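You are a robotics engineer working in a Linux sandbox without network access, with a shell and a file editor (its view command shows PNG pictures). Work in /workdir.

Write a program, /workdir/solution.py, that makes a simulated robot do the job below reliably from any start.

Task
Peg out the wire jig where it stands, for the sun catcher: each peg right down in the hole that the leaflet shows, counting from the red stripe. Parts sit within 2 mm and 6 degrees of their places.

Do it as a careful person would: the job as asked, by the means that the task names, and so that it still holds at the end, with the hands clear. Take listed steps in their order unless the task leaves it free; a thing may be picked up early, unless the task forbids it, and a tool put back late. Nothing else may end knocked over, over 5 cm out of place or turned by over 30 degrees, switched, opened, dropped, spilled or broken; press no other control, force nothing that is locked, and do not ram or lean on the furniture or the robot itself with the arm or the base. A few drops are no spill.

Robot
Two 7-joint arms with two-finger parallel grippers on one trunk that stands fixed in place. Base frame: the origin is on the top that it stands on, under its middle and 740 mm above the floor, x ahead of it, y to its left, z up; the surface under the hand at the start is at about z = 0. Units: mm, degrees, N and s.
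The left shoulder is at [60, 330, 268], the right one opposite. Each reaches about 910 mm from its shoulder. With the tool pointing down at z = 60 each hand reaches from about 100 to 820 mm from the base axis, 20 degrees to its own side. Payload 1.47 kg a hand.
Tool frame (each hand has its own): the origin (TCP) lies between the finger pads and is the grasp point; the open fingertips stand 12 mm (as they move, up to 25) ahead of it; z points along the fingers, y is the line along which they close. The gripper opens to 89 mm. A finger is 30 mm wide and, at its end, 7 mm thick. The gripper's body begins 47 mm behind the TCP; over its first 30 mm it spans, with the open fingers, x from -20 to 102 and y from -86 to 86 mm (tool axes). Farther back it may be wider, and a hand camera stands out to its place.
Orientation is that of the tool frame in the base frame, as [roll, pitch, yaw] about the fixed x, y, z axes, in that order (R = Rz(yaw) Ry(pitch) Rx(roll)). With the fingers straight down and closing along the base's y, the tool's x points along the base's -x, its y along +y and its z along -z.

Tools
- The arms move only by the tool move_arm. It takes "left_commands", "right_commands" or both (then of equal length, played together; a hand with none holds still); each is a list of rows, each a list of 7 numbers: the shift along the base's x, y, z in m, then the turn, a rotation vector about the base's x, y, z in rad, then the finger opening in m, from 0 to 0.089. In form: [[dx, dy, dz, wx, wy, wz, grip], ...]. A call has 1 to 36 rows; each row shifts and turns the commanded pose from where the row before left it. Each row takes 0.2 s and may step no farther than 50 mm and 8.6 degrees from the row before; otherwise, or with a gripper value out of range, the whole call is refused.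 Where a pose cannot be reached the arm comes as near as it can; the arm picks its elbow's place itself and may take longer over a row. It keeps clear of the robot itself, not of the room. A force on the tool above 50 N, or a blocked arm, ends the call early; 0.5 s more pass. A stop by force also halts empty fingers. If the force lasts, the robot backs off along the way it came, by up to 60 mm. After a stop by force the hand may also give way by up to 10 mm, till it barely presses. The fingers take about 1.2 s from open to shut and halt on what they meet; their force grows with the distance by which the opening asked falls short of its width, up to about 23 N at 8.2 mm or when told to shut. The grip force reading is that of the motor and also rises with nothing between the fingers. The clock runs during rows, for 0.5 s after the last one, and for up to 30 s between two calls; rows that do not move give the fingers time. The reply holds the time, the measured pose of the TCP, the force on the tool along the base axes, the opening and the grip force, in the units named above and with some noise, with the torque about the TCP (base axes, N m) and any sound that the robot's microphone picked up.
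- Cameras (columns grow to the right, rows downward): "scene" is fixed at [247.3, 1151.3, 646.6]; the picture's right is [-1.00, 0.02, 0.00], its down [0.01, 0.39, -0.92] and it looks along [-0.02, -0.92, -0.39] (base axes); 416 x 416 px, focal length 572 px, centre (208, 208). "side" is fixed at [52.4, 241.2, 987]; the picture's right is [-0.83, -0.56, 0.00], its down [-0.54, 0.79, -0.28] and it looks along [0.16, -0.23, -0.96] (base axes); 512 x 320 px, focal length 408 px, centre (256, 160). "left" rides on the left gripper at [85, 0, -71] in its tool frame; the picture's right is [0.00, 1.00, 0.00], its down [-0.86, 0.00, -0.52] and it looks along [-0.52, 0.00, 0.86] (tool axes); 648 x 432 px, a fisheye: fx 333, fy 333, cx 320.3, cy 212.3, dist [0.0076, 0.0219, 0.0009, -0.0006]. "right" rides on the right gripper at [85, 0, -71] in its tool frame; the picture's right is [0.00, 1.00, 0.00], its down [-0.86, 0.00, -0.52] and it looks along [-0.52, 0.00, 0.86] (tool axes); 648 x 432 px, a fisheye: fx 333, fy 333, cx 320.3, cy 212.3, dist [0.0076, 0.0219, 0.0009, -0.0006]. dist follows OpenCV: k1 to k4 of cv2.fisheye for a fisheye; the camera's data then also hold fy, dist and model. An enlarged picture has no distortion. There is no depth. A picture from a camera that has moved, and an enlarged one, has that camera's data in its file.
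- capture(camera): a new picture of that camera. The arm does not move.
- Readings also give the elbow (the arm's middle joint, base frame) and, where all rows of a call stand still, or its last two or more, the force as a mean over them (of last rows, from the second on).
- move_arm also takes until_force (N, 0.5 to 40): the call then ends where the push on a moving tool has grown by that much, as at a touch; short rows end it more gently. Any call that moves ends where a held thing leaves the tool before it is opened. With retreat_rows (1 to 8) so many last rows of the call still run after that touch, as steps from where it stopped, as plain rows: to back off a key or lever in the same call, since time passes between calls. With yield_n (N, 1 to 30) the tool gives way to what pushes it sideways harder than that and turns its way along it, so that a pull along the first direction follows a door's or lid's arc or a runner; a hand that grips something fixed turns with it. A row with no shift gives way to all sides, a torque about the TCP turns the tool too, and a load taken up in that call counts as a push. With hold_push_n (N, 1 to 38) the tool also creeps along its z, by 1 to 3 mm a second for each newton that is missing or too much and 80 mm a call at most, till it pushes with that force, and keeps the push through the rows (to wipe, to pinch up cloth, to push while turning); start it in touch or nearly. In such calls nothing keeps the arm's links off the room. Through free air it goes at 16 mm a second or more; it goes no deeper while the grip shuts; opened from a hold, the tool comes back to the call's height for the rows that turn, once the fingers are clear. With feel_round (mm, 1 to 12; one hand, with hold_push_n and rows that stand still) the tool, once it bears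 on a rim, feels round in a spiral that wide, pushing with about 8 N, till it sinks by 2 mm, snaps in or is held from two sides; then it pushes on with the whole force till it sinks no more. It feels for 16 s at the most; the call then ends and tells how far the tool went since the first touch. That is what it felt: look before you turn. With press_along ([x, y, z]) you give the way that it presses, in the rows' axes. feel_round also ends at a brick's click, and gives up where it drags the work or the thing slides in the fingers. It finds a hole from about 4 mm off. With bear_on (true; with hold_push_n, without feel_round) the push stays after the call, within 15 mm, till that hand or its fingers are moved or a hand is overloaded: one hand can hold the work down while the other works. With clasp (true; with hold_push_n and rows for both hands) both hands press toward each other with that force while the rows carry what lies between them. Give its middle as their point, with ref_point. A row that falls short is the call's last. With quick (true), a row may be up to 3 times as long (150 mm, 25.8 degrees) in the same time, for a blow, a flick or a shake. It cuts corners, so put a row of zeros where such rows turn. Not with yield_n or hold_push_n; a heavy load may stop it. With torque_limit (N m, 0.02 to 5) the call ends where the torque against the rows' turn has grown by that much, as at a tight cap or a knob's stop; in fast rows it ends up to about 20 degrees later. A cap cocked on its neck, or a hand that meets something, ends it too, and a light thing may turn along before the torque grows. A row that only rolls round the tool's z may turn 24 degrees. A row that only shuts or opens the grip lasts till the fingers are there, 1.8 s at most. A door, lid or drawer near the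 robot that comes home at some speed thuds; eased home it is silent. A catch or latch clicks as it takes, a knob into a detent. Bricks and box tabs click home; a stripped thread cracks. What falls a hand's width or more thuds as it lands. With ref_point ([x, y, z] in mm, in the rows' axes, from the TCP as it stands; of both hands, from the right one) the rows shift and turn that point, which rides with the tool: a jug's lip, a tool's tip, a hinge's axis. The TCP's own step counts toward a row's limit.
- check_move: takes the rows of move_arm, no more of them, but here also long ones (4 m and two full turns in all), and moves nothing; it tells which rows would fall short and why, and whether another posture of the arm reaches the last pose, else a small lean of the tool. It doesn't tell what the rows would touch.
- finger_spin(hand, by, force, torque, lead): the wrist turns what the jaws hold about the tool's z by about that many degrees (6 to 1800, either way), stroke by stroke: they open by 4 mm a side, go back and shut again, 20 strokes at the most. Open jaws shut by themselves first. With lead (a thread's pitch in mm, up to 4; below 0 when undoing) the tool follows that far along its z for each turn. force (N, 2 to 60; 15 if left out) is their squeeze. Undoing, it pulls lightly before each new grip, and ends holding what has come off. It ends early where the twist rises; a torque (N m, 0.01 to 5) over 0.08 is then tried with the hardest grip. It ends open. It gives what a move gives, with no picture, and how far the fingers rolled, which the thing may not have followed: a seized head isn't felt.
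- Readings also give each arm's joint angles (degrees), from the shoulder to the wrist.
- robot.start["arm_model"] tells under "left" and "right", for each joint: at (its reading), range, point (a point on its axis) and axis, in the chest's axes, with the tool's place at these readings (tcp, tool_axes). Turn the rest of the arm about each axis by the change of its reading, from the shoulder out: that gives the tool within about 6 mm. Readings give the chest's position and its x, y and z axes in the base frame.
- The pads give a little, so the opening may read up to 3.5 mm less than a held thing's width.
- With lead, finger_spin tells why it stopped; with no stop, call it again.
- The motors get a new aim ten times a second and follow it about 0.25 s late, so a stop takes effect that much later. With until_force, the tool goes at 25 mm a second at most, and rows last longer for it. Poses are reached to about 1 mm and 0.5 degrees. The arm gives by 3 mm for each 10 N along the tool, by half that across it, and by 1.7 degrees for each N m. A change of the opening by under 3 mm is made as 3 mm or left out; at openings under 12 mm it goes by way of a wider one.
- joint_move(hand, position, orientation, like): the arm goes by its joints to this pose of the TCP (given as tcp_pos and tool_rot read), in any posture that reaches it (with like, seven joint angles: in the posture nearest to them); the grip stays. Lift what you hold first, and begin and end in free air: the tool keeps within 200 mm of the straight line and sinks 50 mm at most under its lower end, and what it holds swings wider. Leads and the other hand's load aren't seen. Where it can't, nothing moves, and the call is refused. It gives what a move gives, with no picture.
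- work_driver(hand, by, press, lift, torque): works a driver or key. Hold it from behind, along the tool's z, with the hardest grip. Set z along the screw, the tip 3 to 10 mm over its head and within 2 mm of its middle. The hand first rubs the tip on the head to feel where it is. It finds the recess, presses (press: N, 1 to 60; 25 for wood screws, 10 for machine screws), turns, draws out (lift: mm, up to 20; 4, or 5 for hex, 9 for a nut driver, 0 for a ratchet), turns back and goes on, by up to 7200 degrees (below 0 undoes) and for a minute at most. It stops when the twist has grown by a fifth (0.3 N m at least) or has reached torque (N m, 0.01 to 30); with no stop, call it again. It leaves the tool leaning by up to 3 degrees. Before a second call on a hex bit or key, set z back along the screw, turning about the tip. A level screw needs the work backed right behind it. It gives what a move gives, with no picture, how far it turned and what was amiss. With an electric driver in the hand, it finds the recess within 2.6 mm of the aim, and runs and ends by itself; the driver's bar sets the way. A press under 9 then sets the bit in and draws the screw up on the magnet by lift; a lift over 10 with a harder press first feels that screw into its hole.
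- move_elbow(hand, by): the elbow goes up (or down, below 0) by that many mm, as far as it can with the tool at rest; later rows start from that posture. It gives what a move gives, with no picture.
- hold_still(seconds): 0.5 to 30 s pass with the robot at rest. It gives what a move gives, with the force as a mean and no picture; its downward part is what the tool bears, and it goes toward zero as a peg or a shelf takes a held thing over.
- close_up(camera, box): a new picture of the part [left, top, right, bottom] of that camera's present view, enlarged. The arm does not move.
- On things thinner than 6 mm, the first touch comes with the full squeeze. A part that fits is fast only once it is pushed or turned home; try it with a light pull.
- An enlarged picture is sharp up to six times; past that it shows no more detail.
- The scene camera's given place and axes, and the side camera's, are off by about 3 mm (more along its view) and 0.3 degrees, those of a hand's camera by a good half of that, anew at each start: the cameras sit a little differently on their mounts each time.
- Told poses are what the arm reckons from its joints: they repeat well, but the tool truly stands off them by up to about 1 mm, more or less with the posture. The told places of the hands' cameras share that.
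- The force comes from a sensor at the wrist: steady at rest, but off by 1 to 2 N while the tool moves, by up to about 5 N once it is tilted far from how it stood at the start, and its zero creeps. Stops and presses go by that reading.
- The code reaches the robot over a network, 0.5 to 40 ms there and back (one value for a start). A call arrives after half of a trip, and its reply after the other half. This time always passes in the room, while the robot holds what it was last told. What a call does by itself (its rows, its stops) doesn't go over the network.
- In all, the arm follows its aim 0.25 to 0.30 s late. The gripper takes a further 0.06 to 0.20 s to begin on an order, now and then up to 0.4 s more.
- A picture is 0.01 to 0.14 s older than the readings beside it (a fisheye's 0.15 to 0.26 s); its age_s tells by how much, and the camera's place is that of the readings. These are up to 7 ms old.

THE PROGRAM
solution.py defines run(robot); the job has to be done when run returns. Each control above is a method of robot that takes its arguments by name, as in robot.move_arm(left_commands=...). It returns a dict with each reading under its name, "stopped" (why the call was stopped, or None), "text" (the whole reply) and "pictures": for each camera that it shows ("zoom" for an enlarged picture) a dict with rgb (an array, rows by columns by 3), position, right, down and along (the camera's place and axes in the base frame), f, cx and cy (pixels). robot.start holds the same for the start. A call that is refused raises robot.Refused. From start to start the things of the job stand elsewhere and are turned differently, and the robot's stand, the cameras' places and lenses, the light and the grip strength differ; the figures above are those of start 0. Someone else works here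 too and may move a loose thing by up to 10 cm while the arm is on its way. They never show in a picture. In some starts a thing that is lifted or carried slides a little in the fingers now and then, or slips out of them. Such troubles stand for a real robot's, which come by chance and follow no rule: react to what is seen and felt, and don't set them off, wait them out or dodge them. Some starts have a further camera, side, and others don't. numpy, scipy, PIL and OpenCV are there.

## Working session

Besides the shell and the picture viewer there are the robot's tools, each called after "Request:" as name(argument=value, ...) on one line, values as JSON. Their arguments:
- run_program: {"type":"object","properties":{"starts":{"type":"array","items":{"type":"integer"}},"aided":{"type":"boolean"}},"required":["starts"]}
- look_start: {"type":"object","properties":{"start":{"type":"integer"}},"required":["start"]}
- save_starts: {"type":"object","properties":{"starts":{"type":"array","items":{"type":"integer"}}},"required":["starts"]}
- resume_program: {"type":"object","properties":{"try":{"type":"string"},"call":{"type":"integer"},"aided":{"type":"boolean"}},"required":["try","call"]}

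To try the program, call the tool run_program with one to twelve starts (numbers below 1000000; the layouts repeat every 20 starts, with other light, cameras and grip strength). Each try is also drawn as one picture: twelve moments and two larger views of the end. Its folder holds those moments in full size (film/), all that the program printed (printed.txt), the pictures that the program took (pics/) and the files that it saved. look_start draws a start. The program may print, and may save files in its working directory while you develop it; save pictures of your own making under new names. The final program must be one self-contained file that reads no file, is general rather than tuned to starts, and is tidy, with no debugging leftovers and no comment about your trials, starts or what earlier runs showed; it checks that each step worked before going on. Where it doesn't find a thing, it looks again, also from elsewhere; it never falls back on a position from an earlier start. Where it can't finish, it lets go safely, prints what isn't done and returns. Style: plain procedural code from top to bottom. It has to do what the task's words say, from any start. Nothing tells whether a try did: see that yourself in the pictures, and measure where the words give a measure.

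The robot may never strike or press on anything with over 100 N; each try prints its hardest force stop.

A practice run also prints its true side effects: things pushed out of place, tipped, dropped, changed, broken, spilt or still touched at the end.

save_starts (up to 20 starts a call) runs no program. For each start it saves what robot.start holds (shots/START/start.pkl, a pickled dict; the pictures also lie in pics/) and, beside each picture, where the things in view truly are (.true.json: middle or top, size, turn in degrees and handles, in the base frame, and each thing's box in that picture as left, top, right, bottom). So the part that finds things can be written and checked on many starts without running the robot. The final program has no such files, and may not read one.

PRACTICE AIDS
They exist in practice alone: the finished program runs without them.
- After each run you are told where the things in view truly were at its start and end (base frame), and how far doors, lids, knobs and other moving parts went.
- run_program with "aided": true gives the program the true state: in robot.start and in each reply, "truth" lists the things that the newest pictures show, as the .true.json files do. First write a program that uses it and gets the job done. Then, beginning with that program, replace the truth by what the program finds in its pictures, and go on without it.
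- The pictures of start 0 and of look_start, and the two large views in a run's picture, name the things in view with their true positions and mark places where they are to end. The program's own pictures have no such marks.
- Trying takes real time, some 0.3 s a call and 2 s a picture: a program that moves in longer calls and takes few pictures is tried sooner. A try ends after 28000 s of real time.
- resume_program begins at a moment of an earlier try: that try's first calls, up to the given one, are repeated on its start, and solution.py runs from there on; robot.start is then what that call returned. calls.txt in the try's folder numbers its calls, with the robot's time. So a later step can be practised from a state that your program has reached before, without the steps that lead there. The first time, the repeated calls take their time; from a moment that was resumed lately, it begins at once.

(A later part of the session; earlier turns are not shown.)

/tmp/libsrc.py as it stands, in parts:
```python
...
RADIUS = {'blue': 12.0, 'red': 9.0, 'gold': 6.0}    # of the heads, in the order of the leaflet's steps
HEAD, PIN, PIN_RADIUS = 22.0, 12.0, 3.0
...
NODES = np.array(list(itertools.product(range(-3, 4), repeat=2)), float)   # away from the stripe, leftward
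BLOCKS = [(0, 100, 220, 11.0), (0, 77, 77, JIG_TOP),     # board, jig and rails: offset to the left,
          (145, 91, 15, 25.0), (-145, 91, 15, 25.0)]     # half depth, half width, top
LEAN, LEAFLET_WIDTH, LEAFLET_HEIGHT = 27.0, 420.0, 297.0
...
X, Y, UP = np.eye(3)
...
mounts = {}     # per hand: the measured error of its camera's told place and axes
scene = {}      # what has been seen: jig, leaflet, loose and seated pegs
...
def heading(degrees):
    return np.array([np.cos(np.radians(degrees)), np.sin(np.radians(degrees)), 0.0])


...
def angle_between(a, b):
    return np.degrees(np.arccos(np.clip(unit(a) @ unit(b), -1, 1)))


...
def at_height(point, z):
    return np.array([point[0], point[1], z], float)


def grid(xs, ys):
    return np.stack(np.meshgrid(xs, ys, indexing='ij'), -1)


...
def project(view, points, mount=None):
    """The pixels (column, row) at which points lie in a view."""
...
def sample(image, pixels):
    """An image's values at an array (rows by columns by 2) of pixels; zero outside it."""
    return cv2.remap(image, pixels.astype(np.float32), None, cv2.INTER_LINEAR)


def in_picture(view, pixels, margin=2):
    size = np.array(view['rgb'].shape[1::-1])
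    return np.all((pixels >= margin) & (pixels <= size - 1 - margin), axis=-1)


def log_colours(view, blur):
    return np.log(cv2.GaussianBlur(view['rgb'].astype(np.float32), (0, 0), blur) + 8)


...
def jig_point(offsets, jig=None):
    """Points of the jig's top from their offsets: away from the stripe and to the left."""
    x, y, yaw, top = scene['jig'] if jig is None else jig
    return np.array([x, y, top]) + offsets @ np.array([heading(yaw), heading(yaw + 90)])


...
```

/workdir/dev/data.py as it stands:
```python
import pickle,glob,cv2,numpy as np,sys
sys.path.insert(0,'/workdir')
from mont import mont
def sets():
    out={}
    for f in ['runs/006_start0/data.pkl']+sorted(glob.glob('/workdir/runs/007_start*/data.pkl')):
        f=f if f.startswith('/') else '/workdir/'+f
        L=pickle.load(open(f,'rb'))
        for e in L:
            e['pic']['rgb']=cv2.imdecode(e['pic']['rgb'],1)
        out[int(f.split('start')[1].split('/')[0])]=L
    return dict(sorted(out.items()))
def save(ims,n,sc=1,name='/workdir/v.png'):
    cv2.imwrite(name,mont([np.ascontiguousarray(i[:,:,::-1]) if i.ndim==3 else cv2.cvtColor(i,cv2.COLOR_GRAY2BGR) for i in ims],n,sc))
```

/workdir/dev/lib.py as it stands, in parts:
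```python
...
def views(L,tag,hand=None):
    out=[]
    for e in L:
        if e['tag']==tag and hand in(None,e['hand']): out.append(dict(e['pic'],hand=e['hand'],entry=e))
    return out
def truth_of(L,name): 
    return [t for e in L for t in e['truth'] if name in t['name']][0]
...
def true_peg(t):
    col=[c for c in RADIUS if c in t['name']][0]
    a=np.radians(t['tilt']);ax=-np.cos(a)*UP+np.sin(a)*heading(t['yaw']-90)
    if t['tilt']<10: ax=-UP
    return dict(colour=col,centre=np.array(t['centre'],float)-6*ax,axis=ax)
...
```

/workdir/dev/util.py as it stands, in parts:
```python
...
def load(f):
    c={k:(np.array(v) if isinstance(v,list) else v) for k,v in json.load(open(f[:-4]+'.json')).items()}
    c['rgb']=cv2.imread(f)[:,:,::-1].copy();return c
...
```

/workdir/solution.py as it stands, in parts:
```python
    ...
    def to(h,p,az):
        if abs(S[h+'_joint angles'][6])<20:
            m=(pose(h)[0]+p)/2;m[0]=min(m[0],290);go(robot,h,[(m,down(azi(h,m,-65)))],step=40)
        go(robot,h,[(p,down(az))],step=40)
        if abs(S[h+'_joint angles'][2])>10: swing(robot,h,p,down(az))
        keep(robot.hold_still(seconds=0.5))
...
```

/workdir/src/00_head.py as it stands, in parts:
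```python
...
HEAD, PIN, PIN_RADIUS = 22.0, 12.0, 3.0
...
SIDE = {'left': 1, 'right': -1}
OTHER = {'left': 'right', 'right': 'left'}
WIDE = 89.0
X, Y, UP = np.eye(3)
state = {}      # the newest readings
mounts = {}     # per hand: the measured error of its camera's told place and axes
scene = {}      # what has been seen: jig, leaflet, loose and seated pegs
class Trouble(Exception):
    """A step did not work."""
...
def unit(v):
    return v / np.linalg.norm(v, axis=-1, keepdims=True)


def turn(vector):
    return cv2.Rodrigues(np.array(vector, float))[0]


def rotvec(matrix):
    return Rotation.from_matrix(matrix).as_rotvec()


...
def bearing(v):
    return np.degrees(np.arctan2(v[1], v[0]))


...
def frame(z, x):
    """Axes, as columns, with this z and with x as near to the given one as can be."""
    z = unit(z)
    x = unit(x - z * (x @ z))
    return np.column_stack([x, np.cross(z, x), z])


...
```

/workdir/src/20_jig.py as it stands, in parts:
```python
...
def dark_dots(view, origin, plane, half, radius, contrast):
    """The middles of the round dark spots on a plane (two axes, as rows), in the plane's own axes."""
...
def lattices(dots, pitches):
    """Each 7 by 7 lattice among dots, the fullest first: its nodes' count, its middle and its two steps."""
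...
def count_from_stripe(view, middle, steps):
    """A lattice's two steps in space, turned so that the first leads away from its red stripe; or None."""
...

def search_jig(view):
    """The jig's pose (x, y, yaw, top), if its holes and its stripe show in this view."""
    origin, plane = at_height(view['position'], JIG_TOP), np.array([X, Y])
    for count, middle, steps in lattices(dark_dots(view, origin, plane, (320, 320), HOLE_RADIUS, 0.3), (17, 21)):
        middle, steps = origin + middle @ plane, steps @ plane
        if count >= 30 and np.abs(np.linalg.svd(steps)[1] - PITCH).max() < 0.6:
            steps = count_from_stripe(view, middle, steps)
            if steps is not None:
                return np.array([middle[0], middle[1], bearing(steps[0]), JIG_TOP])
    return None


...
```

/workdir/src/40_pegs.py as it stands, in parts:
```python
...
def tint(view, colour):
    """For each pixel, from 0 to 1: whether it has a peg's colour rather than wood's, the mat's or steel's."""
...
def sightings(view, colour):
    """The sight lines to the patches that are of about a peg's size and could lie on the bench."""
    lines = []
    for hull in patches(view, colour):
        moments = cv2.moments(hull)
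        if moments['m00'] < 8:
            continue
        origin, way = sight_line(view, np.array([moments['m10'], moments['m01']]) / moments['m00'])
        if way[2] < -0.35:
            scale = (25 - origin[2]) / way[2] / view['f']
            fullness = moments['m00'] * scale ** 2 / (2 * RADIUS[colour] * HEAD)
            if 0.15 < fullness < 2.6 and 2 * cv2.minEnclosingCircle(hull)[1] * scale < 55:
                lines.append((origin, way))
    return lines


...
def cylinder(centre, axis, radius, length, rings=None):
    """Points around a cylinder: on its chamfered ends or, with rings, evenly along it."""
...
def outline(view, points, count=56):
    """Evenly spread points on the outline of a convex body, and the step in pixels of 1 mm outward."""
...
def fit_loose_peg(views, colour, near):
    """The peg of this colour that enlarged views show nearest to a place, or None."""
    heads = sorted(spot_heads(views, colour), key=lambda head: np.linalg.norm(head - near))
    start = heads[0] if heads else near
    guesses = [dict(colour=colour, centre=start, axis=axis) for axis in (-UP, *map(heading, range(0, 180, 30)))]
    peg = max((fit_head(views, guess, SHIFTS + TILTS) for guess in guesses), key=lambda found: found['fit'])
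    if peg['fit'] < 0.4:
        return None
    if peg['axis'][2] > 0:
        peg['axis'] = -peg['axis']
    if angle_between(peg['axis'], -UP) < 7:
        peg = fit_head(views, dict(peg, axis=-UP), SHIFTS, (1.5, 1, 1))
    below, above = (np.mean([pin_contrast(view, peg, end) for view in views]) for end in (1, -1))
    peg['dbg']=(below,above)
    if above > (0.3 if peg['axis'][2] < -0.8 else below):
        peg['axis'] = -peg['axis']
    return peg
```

```bash
cd /workdir && python - <<'E'
s=open('src/40_pegs.py').read()
s=s.replace("""    peg['dbg']=(below,above)
    if above > (0.3 if peg['axis'][2] < -0.8 else below):
        peg['axis'] = -peg['axis']
    return peg
""","""    if peg['axis'][2] > -0.8:
        pin_up = above > below
    else:
        on_its_head = peg['centre'][2] - HEAD / 2 - ground(peg['centre'], 2) < PIN / 2
        pin_up = on_its_head and (above > 0.5 or peg['centre'][2] < HEAD / 2 + PIN / 2)
    return dict(peg, axis=-peg['axis'] if pin_up else peg['axis'])
""")
s=s.replace("""        if moments['m00'] < 8:
""","""        if moments['m00'] < 8 or not in_picture(view, hull[:, 0]).all():
""")
open('src/40_pegs.py','w').write(s)
s=open('src/20_jig.py').read()
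s=s.replace('''def search_jig(view):''','''def jig_offsets(points):
    x, y, yaw, _ = scene['jig']
    return (points - np.array([x, y, 0])) @ np.array([heading(yaw), heading(yaw + 90)]).T


def ground(point, margin=0):
    """The height of the bench, board, rail or jig under a point or within a margin of it."""
    ahead, left = jig_offsets(point)
    return max([0.0] + [top for middle, depth, width, top in BLOCKS
                        if abs(ahead) < depth + margin and abs(left - middle) < width + margin])


def search_jig(view):''')
open('src/20_jig.py','w').write(s)
E
cat > src/30_leaflet.py <<'E'

# ---------------------------------------------------------------- the leaflet

def search_leaflet(views):
    """The middle of the leaflet's foot, where wood gives way to paper, and the way it leans; or None."""
    start = at_height(scene['jig'], 0)
    best = (0.3, None, None)
    colours = [log_colours(view, 0.8) for view in views]
    for yaw in np.arange(-24, 24.1, 1.5):
        spots = start + grid(np.arange(104, 330, 2.0), np.arange(-480, 481, 8.0)) @ [heading(yaw), heading(yaw + 90)]
        steps = []
        for view, colour in zip(views, colours):
            seen = sample(colour, project(view, spots))
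            wood = seen[..., 0] - seen[..., 2]
            lit = np.minimum(seen[:-4, :, 1], seen[4:, :, 1]) > 4.3
            steps.append(np.clip((wood[:-4] - wood[4:]) / 0.15, 0, 1) * lit)
        score = ndimage.uniform_filter(np.max(steps, axis=0) - 0.15, (3, int(LEAFLET_WIDTH / 8)), mode='constant')
        row, column = np.unravel_index(score.argmax(), score.shape)
        if score.max() > best[0]:
            best = (score.max(), spots[row + 2, column], yaw)
    return None if best[1] is None else dict(foot=best[1], yaw=best[2])


def leaflet_axes():
    """Up the leaflet's face, and leftward along it."""
    yaw, lean = scene['leaflet']['yaw'], np.radians(LEAN)
    return np.array([np.sin(lean) * heading(yaw) + np.cos(lean) * UP, heading(yaw + 90)])


def plan_panel():
    """The middle of the leaflet's last panel, the one that shows the jig from above."""
    return scene['leaflet']['foot'] + np.array([0.22 * LEAFLET_HEIGHT, -LEAFLET_WIDTH / 3]) @ leaflet_axes()


def read_panel(view):
    """The pegs that the panel shows, as a sorted list of (colour, row, column) from its middle hole; or None."""
    origin, plane = plan_panel(), leaflet_axes()
    for count, middle, steps in lattices(dark_dots(view, origin, plane, (85, 95), 2.7, 0.2), (11, 18)):
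        longer, shorter = np.linalg.svd(steps)[1]
        if count < 30 or shorter < 0.9 * longer or np.linalg.norm(middle) > 50:
            continue
        middle = origin + middle @ plane
        steps = count_from_stripe(view, middle, steps @ plane)
        if steps is None:
            continue
        discs = NODES[:, None] + grid(*2 * [np.linspace(-0.25, 0.25, 7)]).reshape(-1, 2)
        pixels = project(view, middle + discs @ steps)
        shares = np.array([sample(tint(view, colour), pixels).mean(axis=1) for colour in RADIUS])
        pegs = [(list(RADIUS)[shares[:, k].argmax()], int(row), int(column))
                for k, (row, column) in enumerate(NODES) if shares[:, k].max() > 0.25]
        if count + len(pegs) >= len(NODES) - 1:
            return sorted(pegs)
    return None

E
cat > dev/t_leaf.py <<'E'
from lib import *
import time
D=sets();M=pickle.load(open('dev/mounts.pkl','rb'));ims=[]
for s,L in D.items():
    mounts.update(M[s][0]);scene['jig']=M[s][1];t0=time.time()
    T=truth_of(L,'leaflet');yaw=T['yaw']+90;foot=at_height(T['centre'],0)-96.5*heading(yaw)
    r=scene['leaflet']=search_leaflet(views(L,'survey')+views(L,'lookout'))
    print(s,'err',(r['foot']-foot)@np.array([heading(yaw),heading(yaw+90)]).T,r['yaw']-yaw,'%.2f'%(time.time()-t0),[read_panel(v) for v in views(L,'leaf')],[None if (q:=read_panel(v)) is None else len(q) for v in views(L,'survey')+views(L,'lookout')])
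    v=views(L,'leaf')[0];ims.append(cv2.resize(v['rgb'],(324,324)))
    V=views(L,'peg')
    for a,b in zip(V[::2],V[1::2]):
        t=true_peg(a['entry']['peg']);p=fit_loose_peg([a,b],t['colour'],t['centre'])
        if angle_between(p['axis'],t['axis'])>5:
            for v in(a,b):
                im=v['rgb'].copy()
                for P in (cylinder(p['centre'],p['axis'],RADIUS[p['colour']],22),cylinder(p['centre']+17*p['axis'],p['axis'],3,12)):
                    for u in project(v,outline(v,P)[0]): cv2.circle(im,tuple(np.rint(u).astype(int).tolist()),2,(0,255,255),-1)
                ims.append(im[170:494,160:484])
save(ims,5)
E
python dev/t_leaf.py
```

```text
0 err [4.32 3.25] -1.0 0.14 [None] [None, None, 7]
1 err [ 4.45 -2.64] -1.0 0.13 [[('blue', -1, 0), ('blue', 1, 0), ('gold', -3, 0), ('gold', -2, -2), ('gold', -2, 2), ('gold', 3, 0), ('red', 0, -2), ('red', 0, 2)]] [None, None, None]
2 err [3.22 2.1 ] 0.0 0.12 [[('blue', -1, 0), ('blue', 1, 0), ('gold', -3, 0), ('gold', -2, -2), ('gold', -2, 2), ('gold', 3, 0), ('red', 0, -2), ('red', 0, 2)]] [None, None, 8]
3 err [ 2.65 -8.05] 0.5 0.12 [[('blue', -1, 0), ('blue', 1, 0), ('gold', -3, 0), ('gold', -2, -2), ('gold', -2, 2), ('gold', 3, 0), ('red', 0, -2), ('red', 0, 2)]] [None, None, None]
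5 err [ 2.55 -4.83] 0.5 0.12 [[('blue', -1, 0), ('blue', 1, 0), ('gold', -3, 0), ('gold', -2, -2), ('gold', -2, 2), ('gold', 3, 0), ('red', 0, -2), ('red', 0, 2)]] [None, None, None]
7 err [ 3.4  -5.21] 0.0 0.13 [[('blue', -1, 0), ('blue', 1, 0), ('gold', -3, 0), ('gold', -2, -2), ('gold', -2, 2), ('gold', 3, 0), ('red', 0, -2), ('red', 0, 2)]] [None, None, None]
8 err [ 4.37 -8.34] 0.0 0.12 [[('blue', -1, 0), ('blue', 1, 0), ('gold', -3, 0), ('gold', -2, -2), ('gold', -2, 2), ('gold', 3, 0), ('red', 0, -2), ('red', 0, 2)]] [None, None, None]
9 err [  5.78 -11.37] -0.5 0.12 [[('blue', -1, 0), ('blue', 1, 0), ('gold', -3, 0), ('gold', -2, -2), ('gold', -2, 2), ('gold', 3, 0), ('red', 0, -2), ('red', 0, 2)]] [None, None, None]
11 err [ 2.37 10.91] -0.5 0.12 [[('blue', -1, 0), ('blue', 1, 0), ('gold', -3, 0), ('gold', -2, -2), ('gold', -2, 2), ('gold', 3, 0), ('red', 0, -2), ('red', 0, 2)]] [None, None, None]
12 err [ 3.75 -0.35] -1.0 0.12 [[('blue', -1, 0), ('blue', 1, 0), ('gold', -3, 0), ('gold', -2, -2), ('gold', -2, 2), ('gold', 3, 0), ('red', 0, -2), ('red', 0, 2)]] [None, 8, None]
14 err [  3.93 -10.59] -1.0 0.11 [[('blue', -1, 0), ('blue', 1, 0), ('gold', -3, 0), ('gold', -2, -2), ('gold', -2, 2), ('gold', 3, 0), ('red', 0, -2), ('red', 0, 2)]] [None, None, None]
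```

View /workdir/v.png

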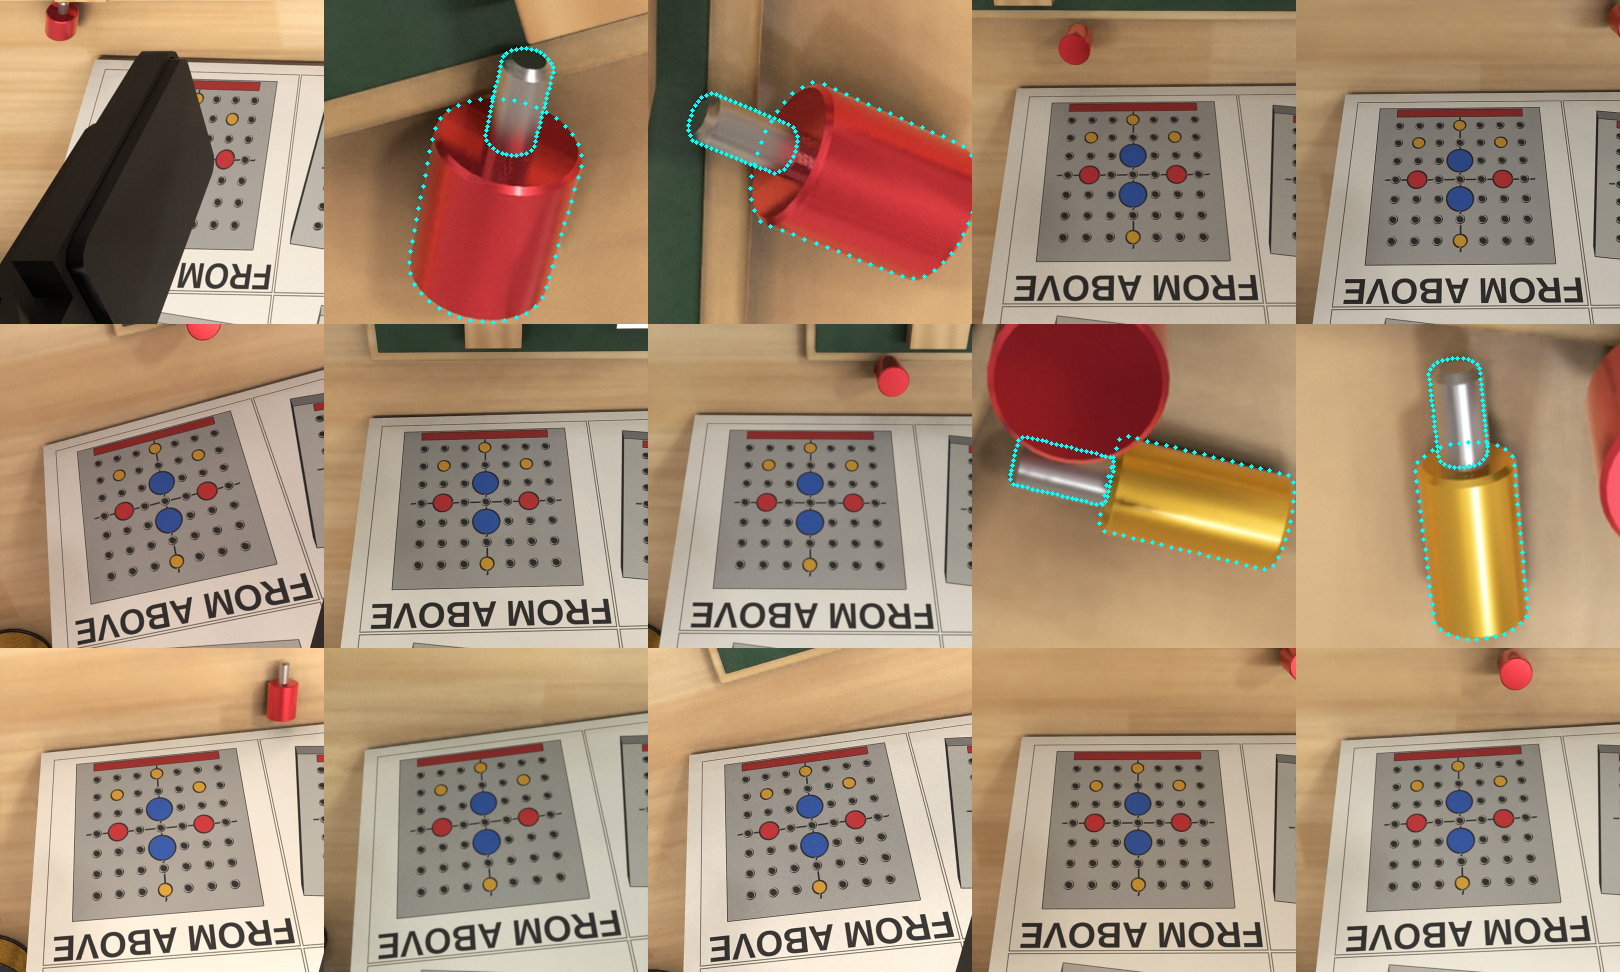

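```bash
cd /workdir && python - <<'E'
s=open('src/30_leaflet.py').read()
s=s.replace("spots[row + 2, column]","spots[row, column]").replace(">= len(NODES) - 1:",">= len(NODES):")
open('src/30_leaflet.py','w').write(s)
E
cat > src/50_model.py <<'E'

# ---------------------------------------------------------------- the arm and the room it needs

def pose(hand):
    """The TCP's place and the tool's axes, as columns."""
    axes = Rotation.from_euler('xyz', state[hand + '_tool_rot'], degrees=True).as_matrix()
    return np.array(state[hand + '_tcp_pos'], float), axes


def joints(hand):
    return np.array(state[hand + '_joint angles'], float)


def down(azimuth):
    """The tool's axes with the fingers straight down and the camera on this side."""
    return frame(-UP, heading(azimuth))


def chain(hand, angles):
    """For these joint angles: the TCP, the tool's axes, and a point and the axis of each joint."""
    model = state['arm_model'][hand]
    axes, origin = np.array(state['chest axes']).T, np.array(state['chest position'], float)
    pivots, hinges = [], []
    for zero, point, hinge, angle in zip(model['at'], model['point'], model['axis'], angles):
        pivots.append(origin + axes @ point)
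        hinges.append(unit(axes @ hinge))
        axes = turn(hinges[-1] * np.radians(angle - zero)) @ axes
        origin = pivots[-1] - axes @ point
    return origin + axes @ model['tcp'], axes @ np.transpose(model['tool_axes']), np.array(pivots), np.array(hinges)


def shoulder(hand):
    return at_height(state['arm_model'][hand]['point'][0], state['chest position'][2])


def solve(hand, position, axes, seed):
    """The joint angles for a pose, found from a seed whose third angle they keep; or None."""
    angles, free = np.array(seed, float), [0, 1, 3, 4, 5, 6]
    for _ in range(40):
        tcp, tool, pivots, hinges = chain(hand, angles)
        error = np.append(position - tcp, 200 * rotvec(axes @ tool.T))
        if np.linalg.norm(error) < 0.3:
            return angles
        slopes = np.hstack([np.cross(hinges, tcp - pivots), 200 * hinges])[free].T
        step = np.degrees(np.linalg.solve(slopes.T @ slopes + 25 * np.eye(6), slopes.T @ error))
        angles[free] += step * min(1, 20 / np.abs(step).max())
    return None


def posture(hand, position, axes):
    """Joint angles for a pose, clear of their limits, the elbow up and tucked in; or None."""
    side = SIDE[hand]
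    wrist = position - 200 * axes[:, 2] - shoulder(hand)
    swing = -side * bearing(wrist)
    limits = np.array(state['arm_model'][hand]['range']) + [7, -7]
    for twist in (0, -20, -40):
        seed = [swing - twist, 0, twist, 140, 0, 40, swing + side * bearing(axes[:, 0])]
        if axes[2, 2] > -0.5:
            seed = [swing - twist, -20, twist, 165, 90, 90, -150]
        angles = solve(hand, position, axes, seed)
        if angles is None:
            return None
        angles[6] = (angles[6] + 180) % 360 - 180
        if not np.all((angles > limits[:, 0]) & (angles < limits[:, 1])):
            return None
        if side * (chain(hand, angles)[2][3] - shoulder(hand))[1] < ELBOW_OUT[hand]:
            return angles
    return None

E
sed -i "s/^WIDE = 89.0/WIDE = 89.0\nELBOW_OUT = {'left': 250, 'right': 95}      # how far an elbow may stand out; the bench ends at a wall on the right/" src/00_head.py
cat >> dev/lib.py <<'E'
import json
def layout(s):
    st=pickle.load(open(f'/workdir/shots/{s}/start.pkl','rb'));state.update(st);th={}
    for f in glob.glob(f'/workdir/shots/{s}/pics/*.true.json'):
        for t in json.load(open(f))['things']: th[(t['name'],tuple(t['centre']))]=t
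    T=list(th.values());J=[t for t in T if t['name']=='wire jig'][0]['centre']
    scene['jig']=np.array([J[0],J[1],0,27.]);L=[t for t in T if 'leaflet' in t['name']][0];yaw=L['yaw']+90
    scene['leaflet']=dict(foot=at_height(L['centre'],0)-96.5*heading(yaw),yaw=yaw)
    scene['loose']=[true_peg(t) for t in T if 'peg' in t['name']];scene['seated']=[]
PLAN=[('blue', -1, 0), ('blue', 1, 0), ('red', 0, -2), ('red', 0, 2), ('gold', -3, 0), ('gold', -2, -2), ('gold', -2, 2), ('gold', 3, 0)]
E
cat > dev/t_reach.py <<'E'
from lib import *
def ok(h,p):
    for az in (90,-90):
        q=[posture(h,at_height(p,z),down(az)) for z in (p[2]+20,110)]
        if all(a is not None for a in q): return '%s(j3 %d j4 %d el %s)'%(h[0],q[0][2],q[0][3],chain(h,q[0])[2][3].round().astype(int)[:2])
    return h[0]+'-'
for s in range(20):
    layout(s)
    for p in scene['loose']+[dict(colour='hole',centre=jig_point(np.array(n[1:])*19.)+[0,0,11]) for n in PLAN]:
        r=[np.linalg.norm((p['centre']-shoulder(h))[:2]) for h in SIDE]
        if min(r)<(265 if p['colour']!='hole' else 290): print(s,p['colour'],p['centre'].round(),np.round(r),ok('left',p['centre']),ok('right',p['centre']))
E
python dev/t_reach.py
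```

```text
0 blue [ 258. -160.   36.] [528. 261.] l(j3 0 j4 114 el [124 172]) r(j3 0 j4 170 el [  20 -365])
0 gold [205. 181.  34.] [208. 531.] l- r(j3 0 j4 113 el [ 107 -163])
0 gold [ 211. -115.   34.] [470. 263.] l(j3 0 j4 128 el [102 205]) r(j3 0 j4 170 el [  32 -370])
1 blue [ 179. -175.   34.] [519. 195.] l(j3 0 j4 116 el [ 98 169]) r-
1 red [194. 118.  34.] [251. 468.] l(j3 0 j4 172 el [ 26 384]) r(j3 0 j4 128 el [  97 -205])
1 gold [151. 135.  34.] [215. 474.] l- r(j3 0 j4 127 el [  86 -198])
1 gold [ 116. -152.   23.] [485. 187.] l(j3 0 j4 125 el [ 77 182]) r-
1 gold [ 267. -168.   34.] [539. 263.] l(j3 0 j4 111 el [129 165]) r(j3 0 j4 170 el [  22 -359])
1 hole [ 230. -103.   38.] [465. 284.] l(j3 0 j4 129 el [106 213]) r(j3 0 j4 166 el [  43 -353])
1 hole [173. -65.  38.] [411. 288.] l(j3 0 j4 140 el [ 84 247]) r(j3 0 j4 165 el [  51 -352])
1 hole [ 192. -103.   38.] [453. 263.] l(j3 0 j4 132 el [ 94 218]) r-
2 red [281. 300.  34.] [223. 668.] l- r(j3 0 j4 71 el [146 -85])
2 gold [237. 277.  34.] [185. 632.] l- r(j3 0 j4 84 el [ 126 -102])
3 gold [256. 166.  23.] [256. 533.] l(j3 0 j4 171 el [ 28 356]) r(j3 0 j4 113 el [ 126 -163])
3 gold [ 263. -210.   36.] [577. 236.] l(j3 0 j4 101 el [131 141]) r-
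4 gold [ 263. -160.   36.] [530. 265.] l(j3 0 j4 114 el [126 171]) r(j3 0 j4 169 el [  23 -361])
5 blue [250. 202.  34.] [229. 565.] l- r(j3 0 j4 105 el [ 126 -146])
5 blue [ 158. -160.   36.] [500. 196.] l(j3 0 j4 121 el [ 90 182]) r-
5 red [145. 181.  34.] [172. 518.] l- r(j3 0 j4 117 el [  87 -168])
5 gold [ 83. 140.  34.] [191. 471.] l- r(j3 0 j4 128 el [  67 -198])
5 gold [207. 159.  34.] [225. 511.] l- r(j3 0 j4 118 el [ 106 -177])
5 gold [ 118. -179.   36.] [512. 162.] l(j3 0 j4 118 el [ 78 171]) r-
5 gold [ 178. -124.   34.] [469. 237.] l(j3 0 j4 128 el [ 93 203]) r-
5 hole [142. -53.  38.] [392. 289.] l(j3 0 j4 144 el [ 75 260]) r(j3 0 j4 165 el [  54 -352])
6 red [257. 180.  36.] [248. 547.] l(j3 0 j4 173 el [  4 373]) r(j3 0 j4 109 el [ 126 -160])
6 gold [182. 234.  34.] [155. 577.] l- r(j3 0 j4 101 el [ 103 -132])
7 red [282. 259.  23.] [233. 629.] l- r(j3 0 j4 85 el [ 144 -107])
7 gold [201. 261.  23.] [157. 608.] l- r(j3 0 j4 93 el [ 112 -111])
7 gold [303. 271.   6.] [250. 649.] l(j3 0 j4 173 el [ 40 335]) r(j3 0 j4 79 el [155 -94])
7 gold [ 176. -117.   23.] [462. 243.] l(j3 0 j4 130 el [ 93 201]) r-
8 red [278. 201.  34.] [253. 574.] l(j3 0 j4 171 el [  8 360]) r(j3 0 j4 102 el [ 136 -144])
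8 gold [ 237. -139.   34.] [501. 260.] l(j3 0 j4 121 el [114 186]) r(j3 0 j4 170 el [  25 -367])
9 gold [220. 179.  23.] [220. 534.] l- r(j3 0 j4 113 el [ 114 -158])
10 blue [ 208. -210.   36.] [560. 191.] l(j3 0 j4 106 el [111 146]) r-
10 red [ 271. -172.   34.] [545. 264.] l(j3 0 j4 110 el [131 162]) r(j3 0 j4 170 el [  22 -358])
10 gold [159. 159.  23.] [198. 499.] l- r(j3 0 j4 121 el [  91 -175])
10 gold [ 118. -222.   23.] [555. 123.] l(j3 0 j4 107 el [ 80 138]) r-
10 gold [ 253. -210.   36.] [573. 227.] l(j3 0 j4 102 el [127 142]) r-
10 hole [ 230. -103.   38.] [465. 284.] l(j3 0 j4 129 el [106 213]) r(j3 0 j4 166 el [  43 -353])
10 hole [173. -65.  38.] [411. 288.] l(j3 0 j4 140 el [ 84 247]) r(j3 0 j4 165 el [  50 -352])
10 hole [ 192. -103.   38.] [453. 263.] l(j3 0 j4 132 el [ 94 218]) r-
11 blue [ 308. -260.   36.] [640. 258.] l(j3 0 j4 82 el [153 107]) r(j3 0 j4 171 el [   5 -346])
11 gold [ 263. -260.   36.] [624. 215.] l(j3 0 j4 87 el [135 111]) r-
12 gold [226. 181.  23.] [223. 537.] l- r(j3 0 j4 112 el [ 116 -156])
12 gold [ 262. -160.   36.] [530. 264.] l(j3 0 j4 114 el [125 171]) r(j3 0 j4 169 el [  22 -362])
13 blue [ 208. -160.   36.] [512. 225.] l(j3 0 j4 118 el [106 177]) r-
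13 gold [147. 178.  34.] [175. 515.] l- r(j3 0 j4 117 el [  88 -170])
13 gold [ 131. -136.   34.] [471. 207.] l(j3 0 j4 128 el [ 80 199]) r-
14 red [289. 309.  23.] [230. 679.] l- r(j3 0 j4 66 el [151 -77])
14 gold [238. 285.  34.] [184. 640.] l- r(j3 0 j4 82 el [127 -97])
15 gold [217. 237.  23.] [182. 588.] l- r(j3 0 j4 98 el [ 117 -124])
16 blue [ 258. -160.   36.] [528. 261.] l(j3 0 j4 114 el [124 172]) r(j3 0 j4 170 el [  20 -364])
16 gold [166. 197.  23.] [170. 538.] l- r(j3 0 j4 112 el [  96 -151])
16 gold [ 213. -160.   36.] [513. 229.] l(j3 0 j4 118 el [108 177]) r-
17 blue [ 207. -160.   36.] [512. 225.] l(j3 0 j4 118 el [106 178]) r-
17 red [187. 161.  34.] [211. 507.] l- r(j3 0 j4 119 el [  99 -178])
17 gold [125. 157.  23.] [185. 491.] l- r(j3 0 j4 123 el [  80 -178])
17 gold [ 118. -175.   23.] [508. 165.] l(j3 0 j4 119 el [ 79 167]) r-
17 gold [ 253. -160.   36.] [527. 257.] l(j3 0 j4 115 el [122 173]) r(j3 0 j4 171 el [  17 -368])
18 blue [ 308. -260.   36.] [640. 258.] l(j3 0 j4 81 el [154 107]) r(j3 0 j4 171 el [   5 -345])
18 gold [ 221. -242.   23.] [594. 183.] l(j3 0 j4 97 el [119 121]) r-
19 gold [230. 168.  23.] [235. 526.] l- r(j3 0 j4 115 el [ 117 -164])
19 gold [ 239. -208.   36.] [567. 217.] l(j3 0 j4 104 el [122 144]) r-
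```

```bash
cd /workdir && python - <<'E'
s=open('src/50_model.py').read()
i=s.index('def posture(')
s=s[:i]+'''def posture(hand, position, axes):
    """Joint angles for a pose, with the arm in an upright plane and clear of its limits; or None."""
    side = SIDE[hand]
    swing = -side * bearing(position - 200 * axes[:, 2] - shoulder(hand))
    seed = [swing, 0, 0, 140, 0, 40, swing + side * bearing(axes[:, 0])]
    angles = solve(hand, position, axes, seed if axes[2, 2] < -0.5 else [swing, -20, 0, 165, 90, 90, -150])
    if angles is None:
        return None
    angles[6] = (angles[6] + 180) % 360 - 180
    low, high = np.transpose(state['arm_model'][hand]['range'])
    elbow = chain(hand, angles)[2][3]
    return angles if np.all((angles > low + 7) & (angles < high - 7)) and elbow[1] > elbow_limit() else None


def elbow_limit():
    """How far to the right an elbow may go: the bench ends at a wall there."""
    return scene['jig'][1] - 490 if 'jig' in scene else shoulder('right')[1] - 100


def fingertip(width):
    """How far the fingertips stand ahead of the TCP at an opening."""
    return np.sqrt(55 ** 2 - (width / 2 - 9) ** 2) - 30


def clearance(position, axes, width, points):
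    """How far a hand that comes along its z to this pose keeps from some points; a gap ahead counts double."""
    half, tip = width / 2, fingertip(width)
    boxes = [(-15, 15, half, half + 7, tip), (-10, 10, half, half + 15, tip - 9),       # x, |y| and front of
             (-16, 16, half, half + 20, tip - 34), (-16, 16, 0, half + 35, tip - 46),   # pads, links and body
             (-20, 20, 0, min(half + 52, 86), tip - 57), (-20, 104, 0, 45, -47), (-45, 45, 0, 50, -77)]
    x, y, z = ((points - position) @ axes).T
    gaps = [np.maximum(np.maximum(x0 - x, x - x1), 0) ** 2 + np.maximum(np.maximum(y0 - abs(y), abs(y) - y1), 0) ** 2
            + 4 * np.maximum(z - front, 0) ** 2 for x0, x1, y0, y1, front in boxes]
    return np.sqrt(np.min(gaps, initial=1e6))


def tall_things():
    """Points on the leaflet, on the trunk and its clamp, and on the arms' columns."""
    posts = [(np.zeros(3), 50, 300), (58 * X, 32, 85)] + [(shoulder(hand), 62, 330) for hand in SIDE]
    points = [cylinder(at_height(foot, top / 2), UP, radius, top, int(top / 15)) for foot, radius, top in posts]
    if 'leaflet' in scene:
        face = grid(np.linspace(0, LEAFLET_HEIGHT, 31), np.linspace(-0.53, 0.53, 45) * LEAFLET_WIDTH)
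        points.append(scene['leaflet']['foot'] + face.reshape(-1, 2) @ leaflet_axes())
    return np.concatenate(points)


def low_things(near, but=None):
    """Points on the board, the jig, the rails and the pegs around a place, but for one peg."""
    points = []
    for middle, depth, width, top in BLOCKS:
        offsets = grid(np.linspace(-depth, depth, depth), middle + np.linspace(-width, width, width))
        points.append(jig_point(offsets.reshape(-1, 2), [*scene['jig'][:3], top]))
    for peg in scene['loose'] + scene['seated']:
        if peg is not but:
            points.append(cylinder(peg['centre'], peg['axis'], RADIUS[peg['colour']], HEAD, 12))
            points.append(cylinder(peg['centre'] + peg['axis'] * (HEAD + PIN) / 2, peg['axis'], PIN_RADIUS, PIN, 7))
    points = np.concatenate(points)
    return points[np.linalg.norm((points - near)[:, :2], axis=1) < 70]


def reachable(hand, position, axes, width, margin=12):
    return clearance(position, axes, width, tall_things()) > margin and posture(hand, position, axes) is not None


def hops(hand, start, end, depth=3):
    """Postures from one to another, so close that turning the joints evenly keeps the TCP on a straight line."""
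    straight = (chain(hand, start)[0] + chain(hand, end)[0]) / 2
    curved, axes = chain(hand, (start + end) / 2)[:2]
    middle = solve(hand, straight, axes, (start + end) / 2) if depth else None
    if middle is None or np.linalg.norm(curved - straight) < 12 or middle[3] > 176:
        return [end]
    return hops(hand, start, middle, depth - 1) + hops(hand, middle, end, depth - 1)


def way_is_free(hand, postures):
    """Whether the hand keeps off the tall things, and the elbow off the wall, from posture to posture."""
    things, width = tall_things(), state[hand + '_gripper_width']
    for start, end in zip(postures, postures[1:]):
        for share in np.linspace(0, 1, 2 + int(np.abs(end - start).max() / 6))[1:]:
            tcp, axes, pivots, _ = chain(hand, start + share * (end - start))
            if clearance(tcp, axes, width, things) < 8 or pivots[3][1] < elbow_limit() - 15:
                return False
    return True

'''
open('src/50_model.py','w').write(s)
s=open('src/00_head.py').read()
s=''.join(l for l in s.splitlines(True) if not l.startswith('ELBOW_OUT'))
s=s.replace("WIDE = 89.0\n","WIDE = 89.0         # the fingers' widest opening\nHOVER = 110.0       # the TCP's height for carrying and for a close look\n")
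s=s.replace("mounts = {} ","grips = {}      # per hand: the opening last asked for\nmounts = {} ")
open('src/00_head.py','w').write(s)
E
cat > src/60_move.py <<'E'

# ---------------------------------------------------------------- moving

def note(reply):
    state.update(reply)
    return reply


def rows_to(hand, position, axes=None, step=20):
    """Rows that lead straight from the present pose to another."""
    here, tool = pose(hand)
    way, twist = position - here, np.zeros(3) if axes is None else rotvec(axes @ tool.T)
    count = int(max(1, np.ceil(np.linalg.norm(way) / step), np.ceil(np.degrees(np.linalg.norm(twist)) / 6)))
    return [[*map(float, way / count / 1000), *map(float, twist / count), grips[hand] / 1000]] * count


def still_rows(hand, count):
    return [[0.0] * 6 + [grips[hand] / 1000]] * count


def play(robot, hand, rows, **options):
    """Plays rows with one hand; returns why they were stopped, or None."""
    for first in range(0, len(rows), 36):
        if note(robot.move_arm(**{hand + '_commands': rows[first:first + 36]}, **options))['stopped']:
            break
    return state['stopped']


def glide(robot, hand, position, axes=None, step=20):
    """Moves a hand in a straight line through free air."""
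    stopped = play(robot, hand, rows_to(hand, position, axes, step))
    if stopped or np.linalg.norm(pose(hand)[0] - position) > 3:
        raise Trouble(f'the {hand} hand did not get to {np.round(position)}: {stopped}')


def in_reach(robot, hand, position, axes=None):
    """Whether the robot itself finds a straight move in reach."""
    return 'fall short' not in robot.check_move(**{hand + '_commands': rows_to(hand, position, axes, 40)})['text']


def set_grip(robot, hand, width):
    """Opens or shuts the fingers and waits for them; returns the opening that they come to."""
    grips[hand] = float(width)
    play(robot, hand, still_rows(hand, 3))
    return state[hand + '_gripper_width']


def over_jig(height):
    return at_height(scene['jig'], height)


def swing(robot, hand, position, axes, angles):
    """Takes an arm by its joints to a pose, in the posture given."""
    orientation = Rotation.from_matrix(axes @ turn(1e-3 * Y)).as_euler('xyz', degrees=True)
    try:
        note(robot.joint_move(hand=hand, position=[*map(float, position)], orientation=[*map(float, orientation)],
                              like=[*map(float, angles)]))
    except robot.Refused as refusal:
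        raise Trouble(f'the {hand} arm cannot go to {np.round(position)}: {refusal}') from None
    if state['stopped']:
        raise Trouble(f'the {hand} arm was stopped on its way: {state["stopped"]}')


def travel(robot, hand, position, axes):
    """Takes a hand to a pose in free air: straight or, where something is in the way, by way of the jig."""
    start, goal = joints(hand), posture(hand, position, axes)
    if goal is None:
        raise Trouble(f'{np.round(position)} is out of the {hand} arm\'s reach')
    routes = [[goal]]
    if 'jig' in scene:
        height = max(pose(hand)[0][2], position[2])
        for hub in (over_jig(height), over_jig(height + 70)):
            angles = next(filter(lambda q: q is not None, (posture(hand, hub, down(a)) for a in (0, 90))), None)
            if angles is not None:
                routes.append([np.append(angles[:6], start[6]), np.append(angles[:6], goal[6]), goal])
    for route in routes:
        way = [angles for a, b in zip([start] + route, route) for angles in hops(hand, a, b)]
        if way_is_free(hand, [start] + way):
            for angles in way[:-1]:
                swing(robot, hand, *chain(hand, angles)[:2], angles)
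            swing(robot, hand, position, axes, goal)
            return
    raise Trouble(f'the {hand} hand has no free way to {np.round(position)}')


def wrist_at(hand, position, roll):
    """The axes of a hand that points down at a place, its last joint at this angle."""
    return down(bearing(position - shoulder(hand)) + SIDE[hand] * roll)


def park(robot, hand):
    """Takes a hand up and out to its own side."""
    middle = scene['jig'][1] if 'jig' in scene else 40
    spot = np.array([350, middle + SIDE[hand] * 470, 290])
    if np.linalg.norm(pose(hand)[0] - spot) > 10:
        travel(robot, hand, spot, wrist_at(hand, spot, 0))

E
cat > dev/build.py <<'E'
import sys,glob
# usage: build.py [extra files...] ; joins src/*.py (and extras) into solution.py
src=''.join(open(f).read() for f in sorted(glob.glob('/workdir/src/[0-9]*.py')))
for f in sys.argv[1:]: src+='\n'+open(f).read()
compile(src,'solution.py','exec')
open('/workdir/solution.py','w').write(src.rstrip()+'\n');print(src.count('\n'),'lines')
E
cat > dev/x_reach.py <<'E'
np.set_printoptions(precision=1,suppress=True,linewidth=200)
_swing=swing
def swing(robot,hand,position,axes,angles):
    t0=state['t'];q0=joints(hand);_swing(robot,hand,position,axes,angles)
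    e=np.abs(joints(hand)-angles).max();dp=np.linalg.norm(pose(hand)[0]-position);dt=state['t']-t0;dq=np.abs(angles-q0).max()
    if e>5 or dp>1 or dt>1.5+dq/30: print('    swing',hand,position,'dq %.0f dt %.1f qerr %.0f perr %.1f'%(dq,dt,e,dp),state['text'][:0])
def run(robot):
    note(robot.start);grips.update(left=WIDE,right=WIDE);mounts.update(left=np.zeros(6),right=np.zeros(6))
    T=robot.start['truth']
    for h in SIDE: glide(robot,h,at_height(pose(h)[0],310))
    park(robot,'left');print('parked',joints('left'),state['t'])
    J=[t for t in T if t['name']=='wire jig'][0]['centre'];scene['jig']=np.array([J[0],J[1],0,27.])
    L=[t for t in T if 'leaflet' in t['name']][0];yaw=L['yaw']+90
    scene['leaflet']=dict(foot=at_height(L['centre'],0)-96.5*heading(yaw),yaw=yaw);scene['loose']=[];scene['seated']=[]
    park(robot,'right');park(robot,'left')
    for h in SIDE:
        for t in T:
            if 'peg' not in t['name']: continue
            c=np.array(t['centre'],float);top=t['foot_top_z'][1]
            if np.linalg.norm((c-shoulder(OTHER[h]))[:2])>200: continue
            out=[]
            for roll in range(-160,161,40):
                p=at_height(c,HOVER);R=wrist_at(h,p,roll);g=at_height(c,top+9)
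                cl=clearance(g,R,30,tall_things())
                if not(reachable(h,p,R,89) and reachable(h,g,R,30)): out.append('%d:no'%roll);continue
                try:
                    travel(robot,h,p,R);out.append('%d:%s(%.0f)'%(roll,'ok' if in_reach(robot,h,g) else 'SHORT',cl))
                except Trouble as e: out.append('%d:FAIL(%.0f)'%(roll,cl));print('   ',e)
            print(h,c,*out)
        park(robot,h)
    print('t',state['t'])
E
python dev/build.py dev/x_reach.py
```

```text
733 lines
```

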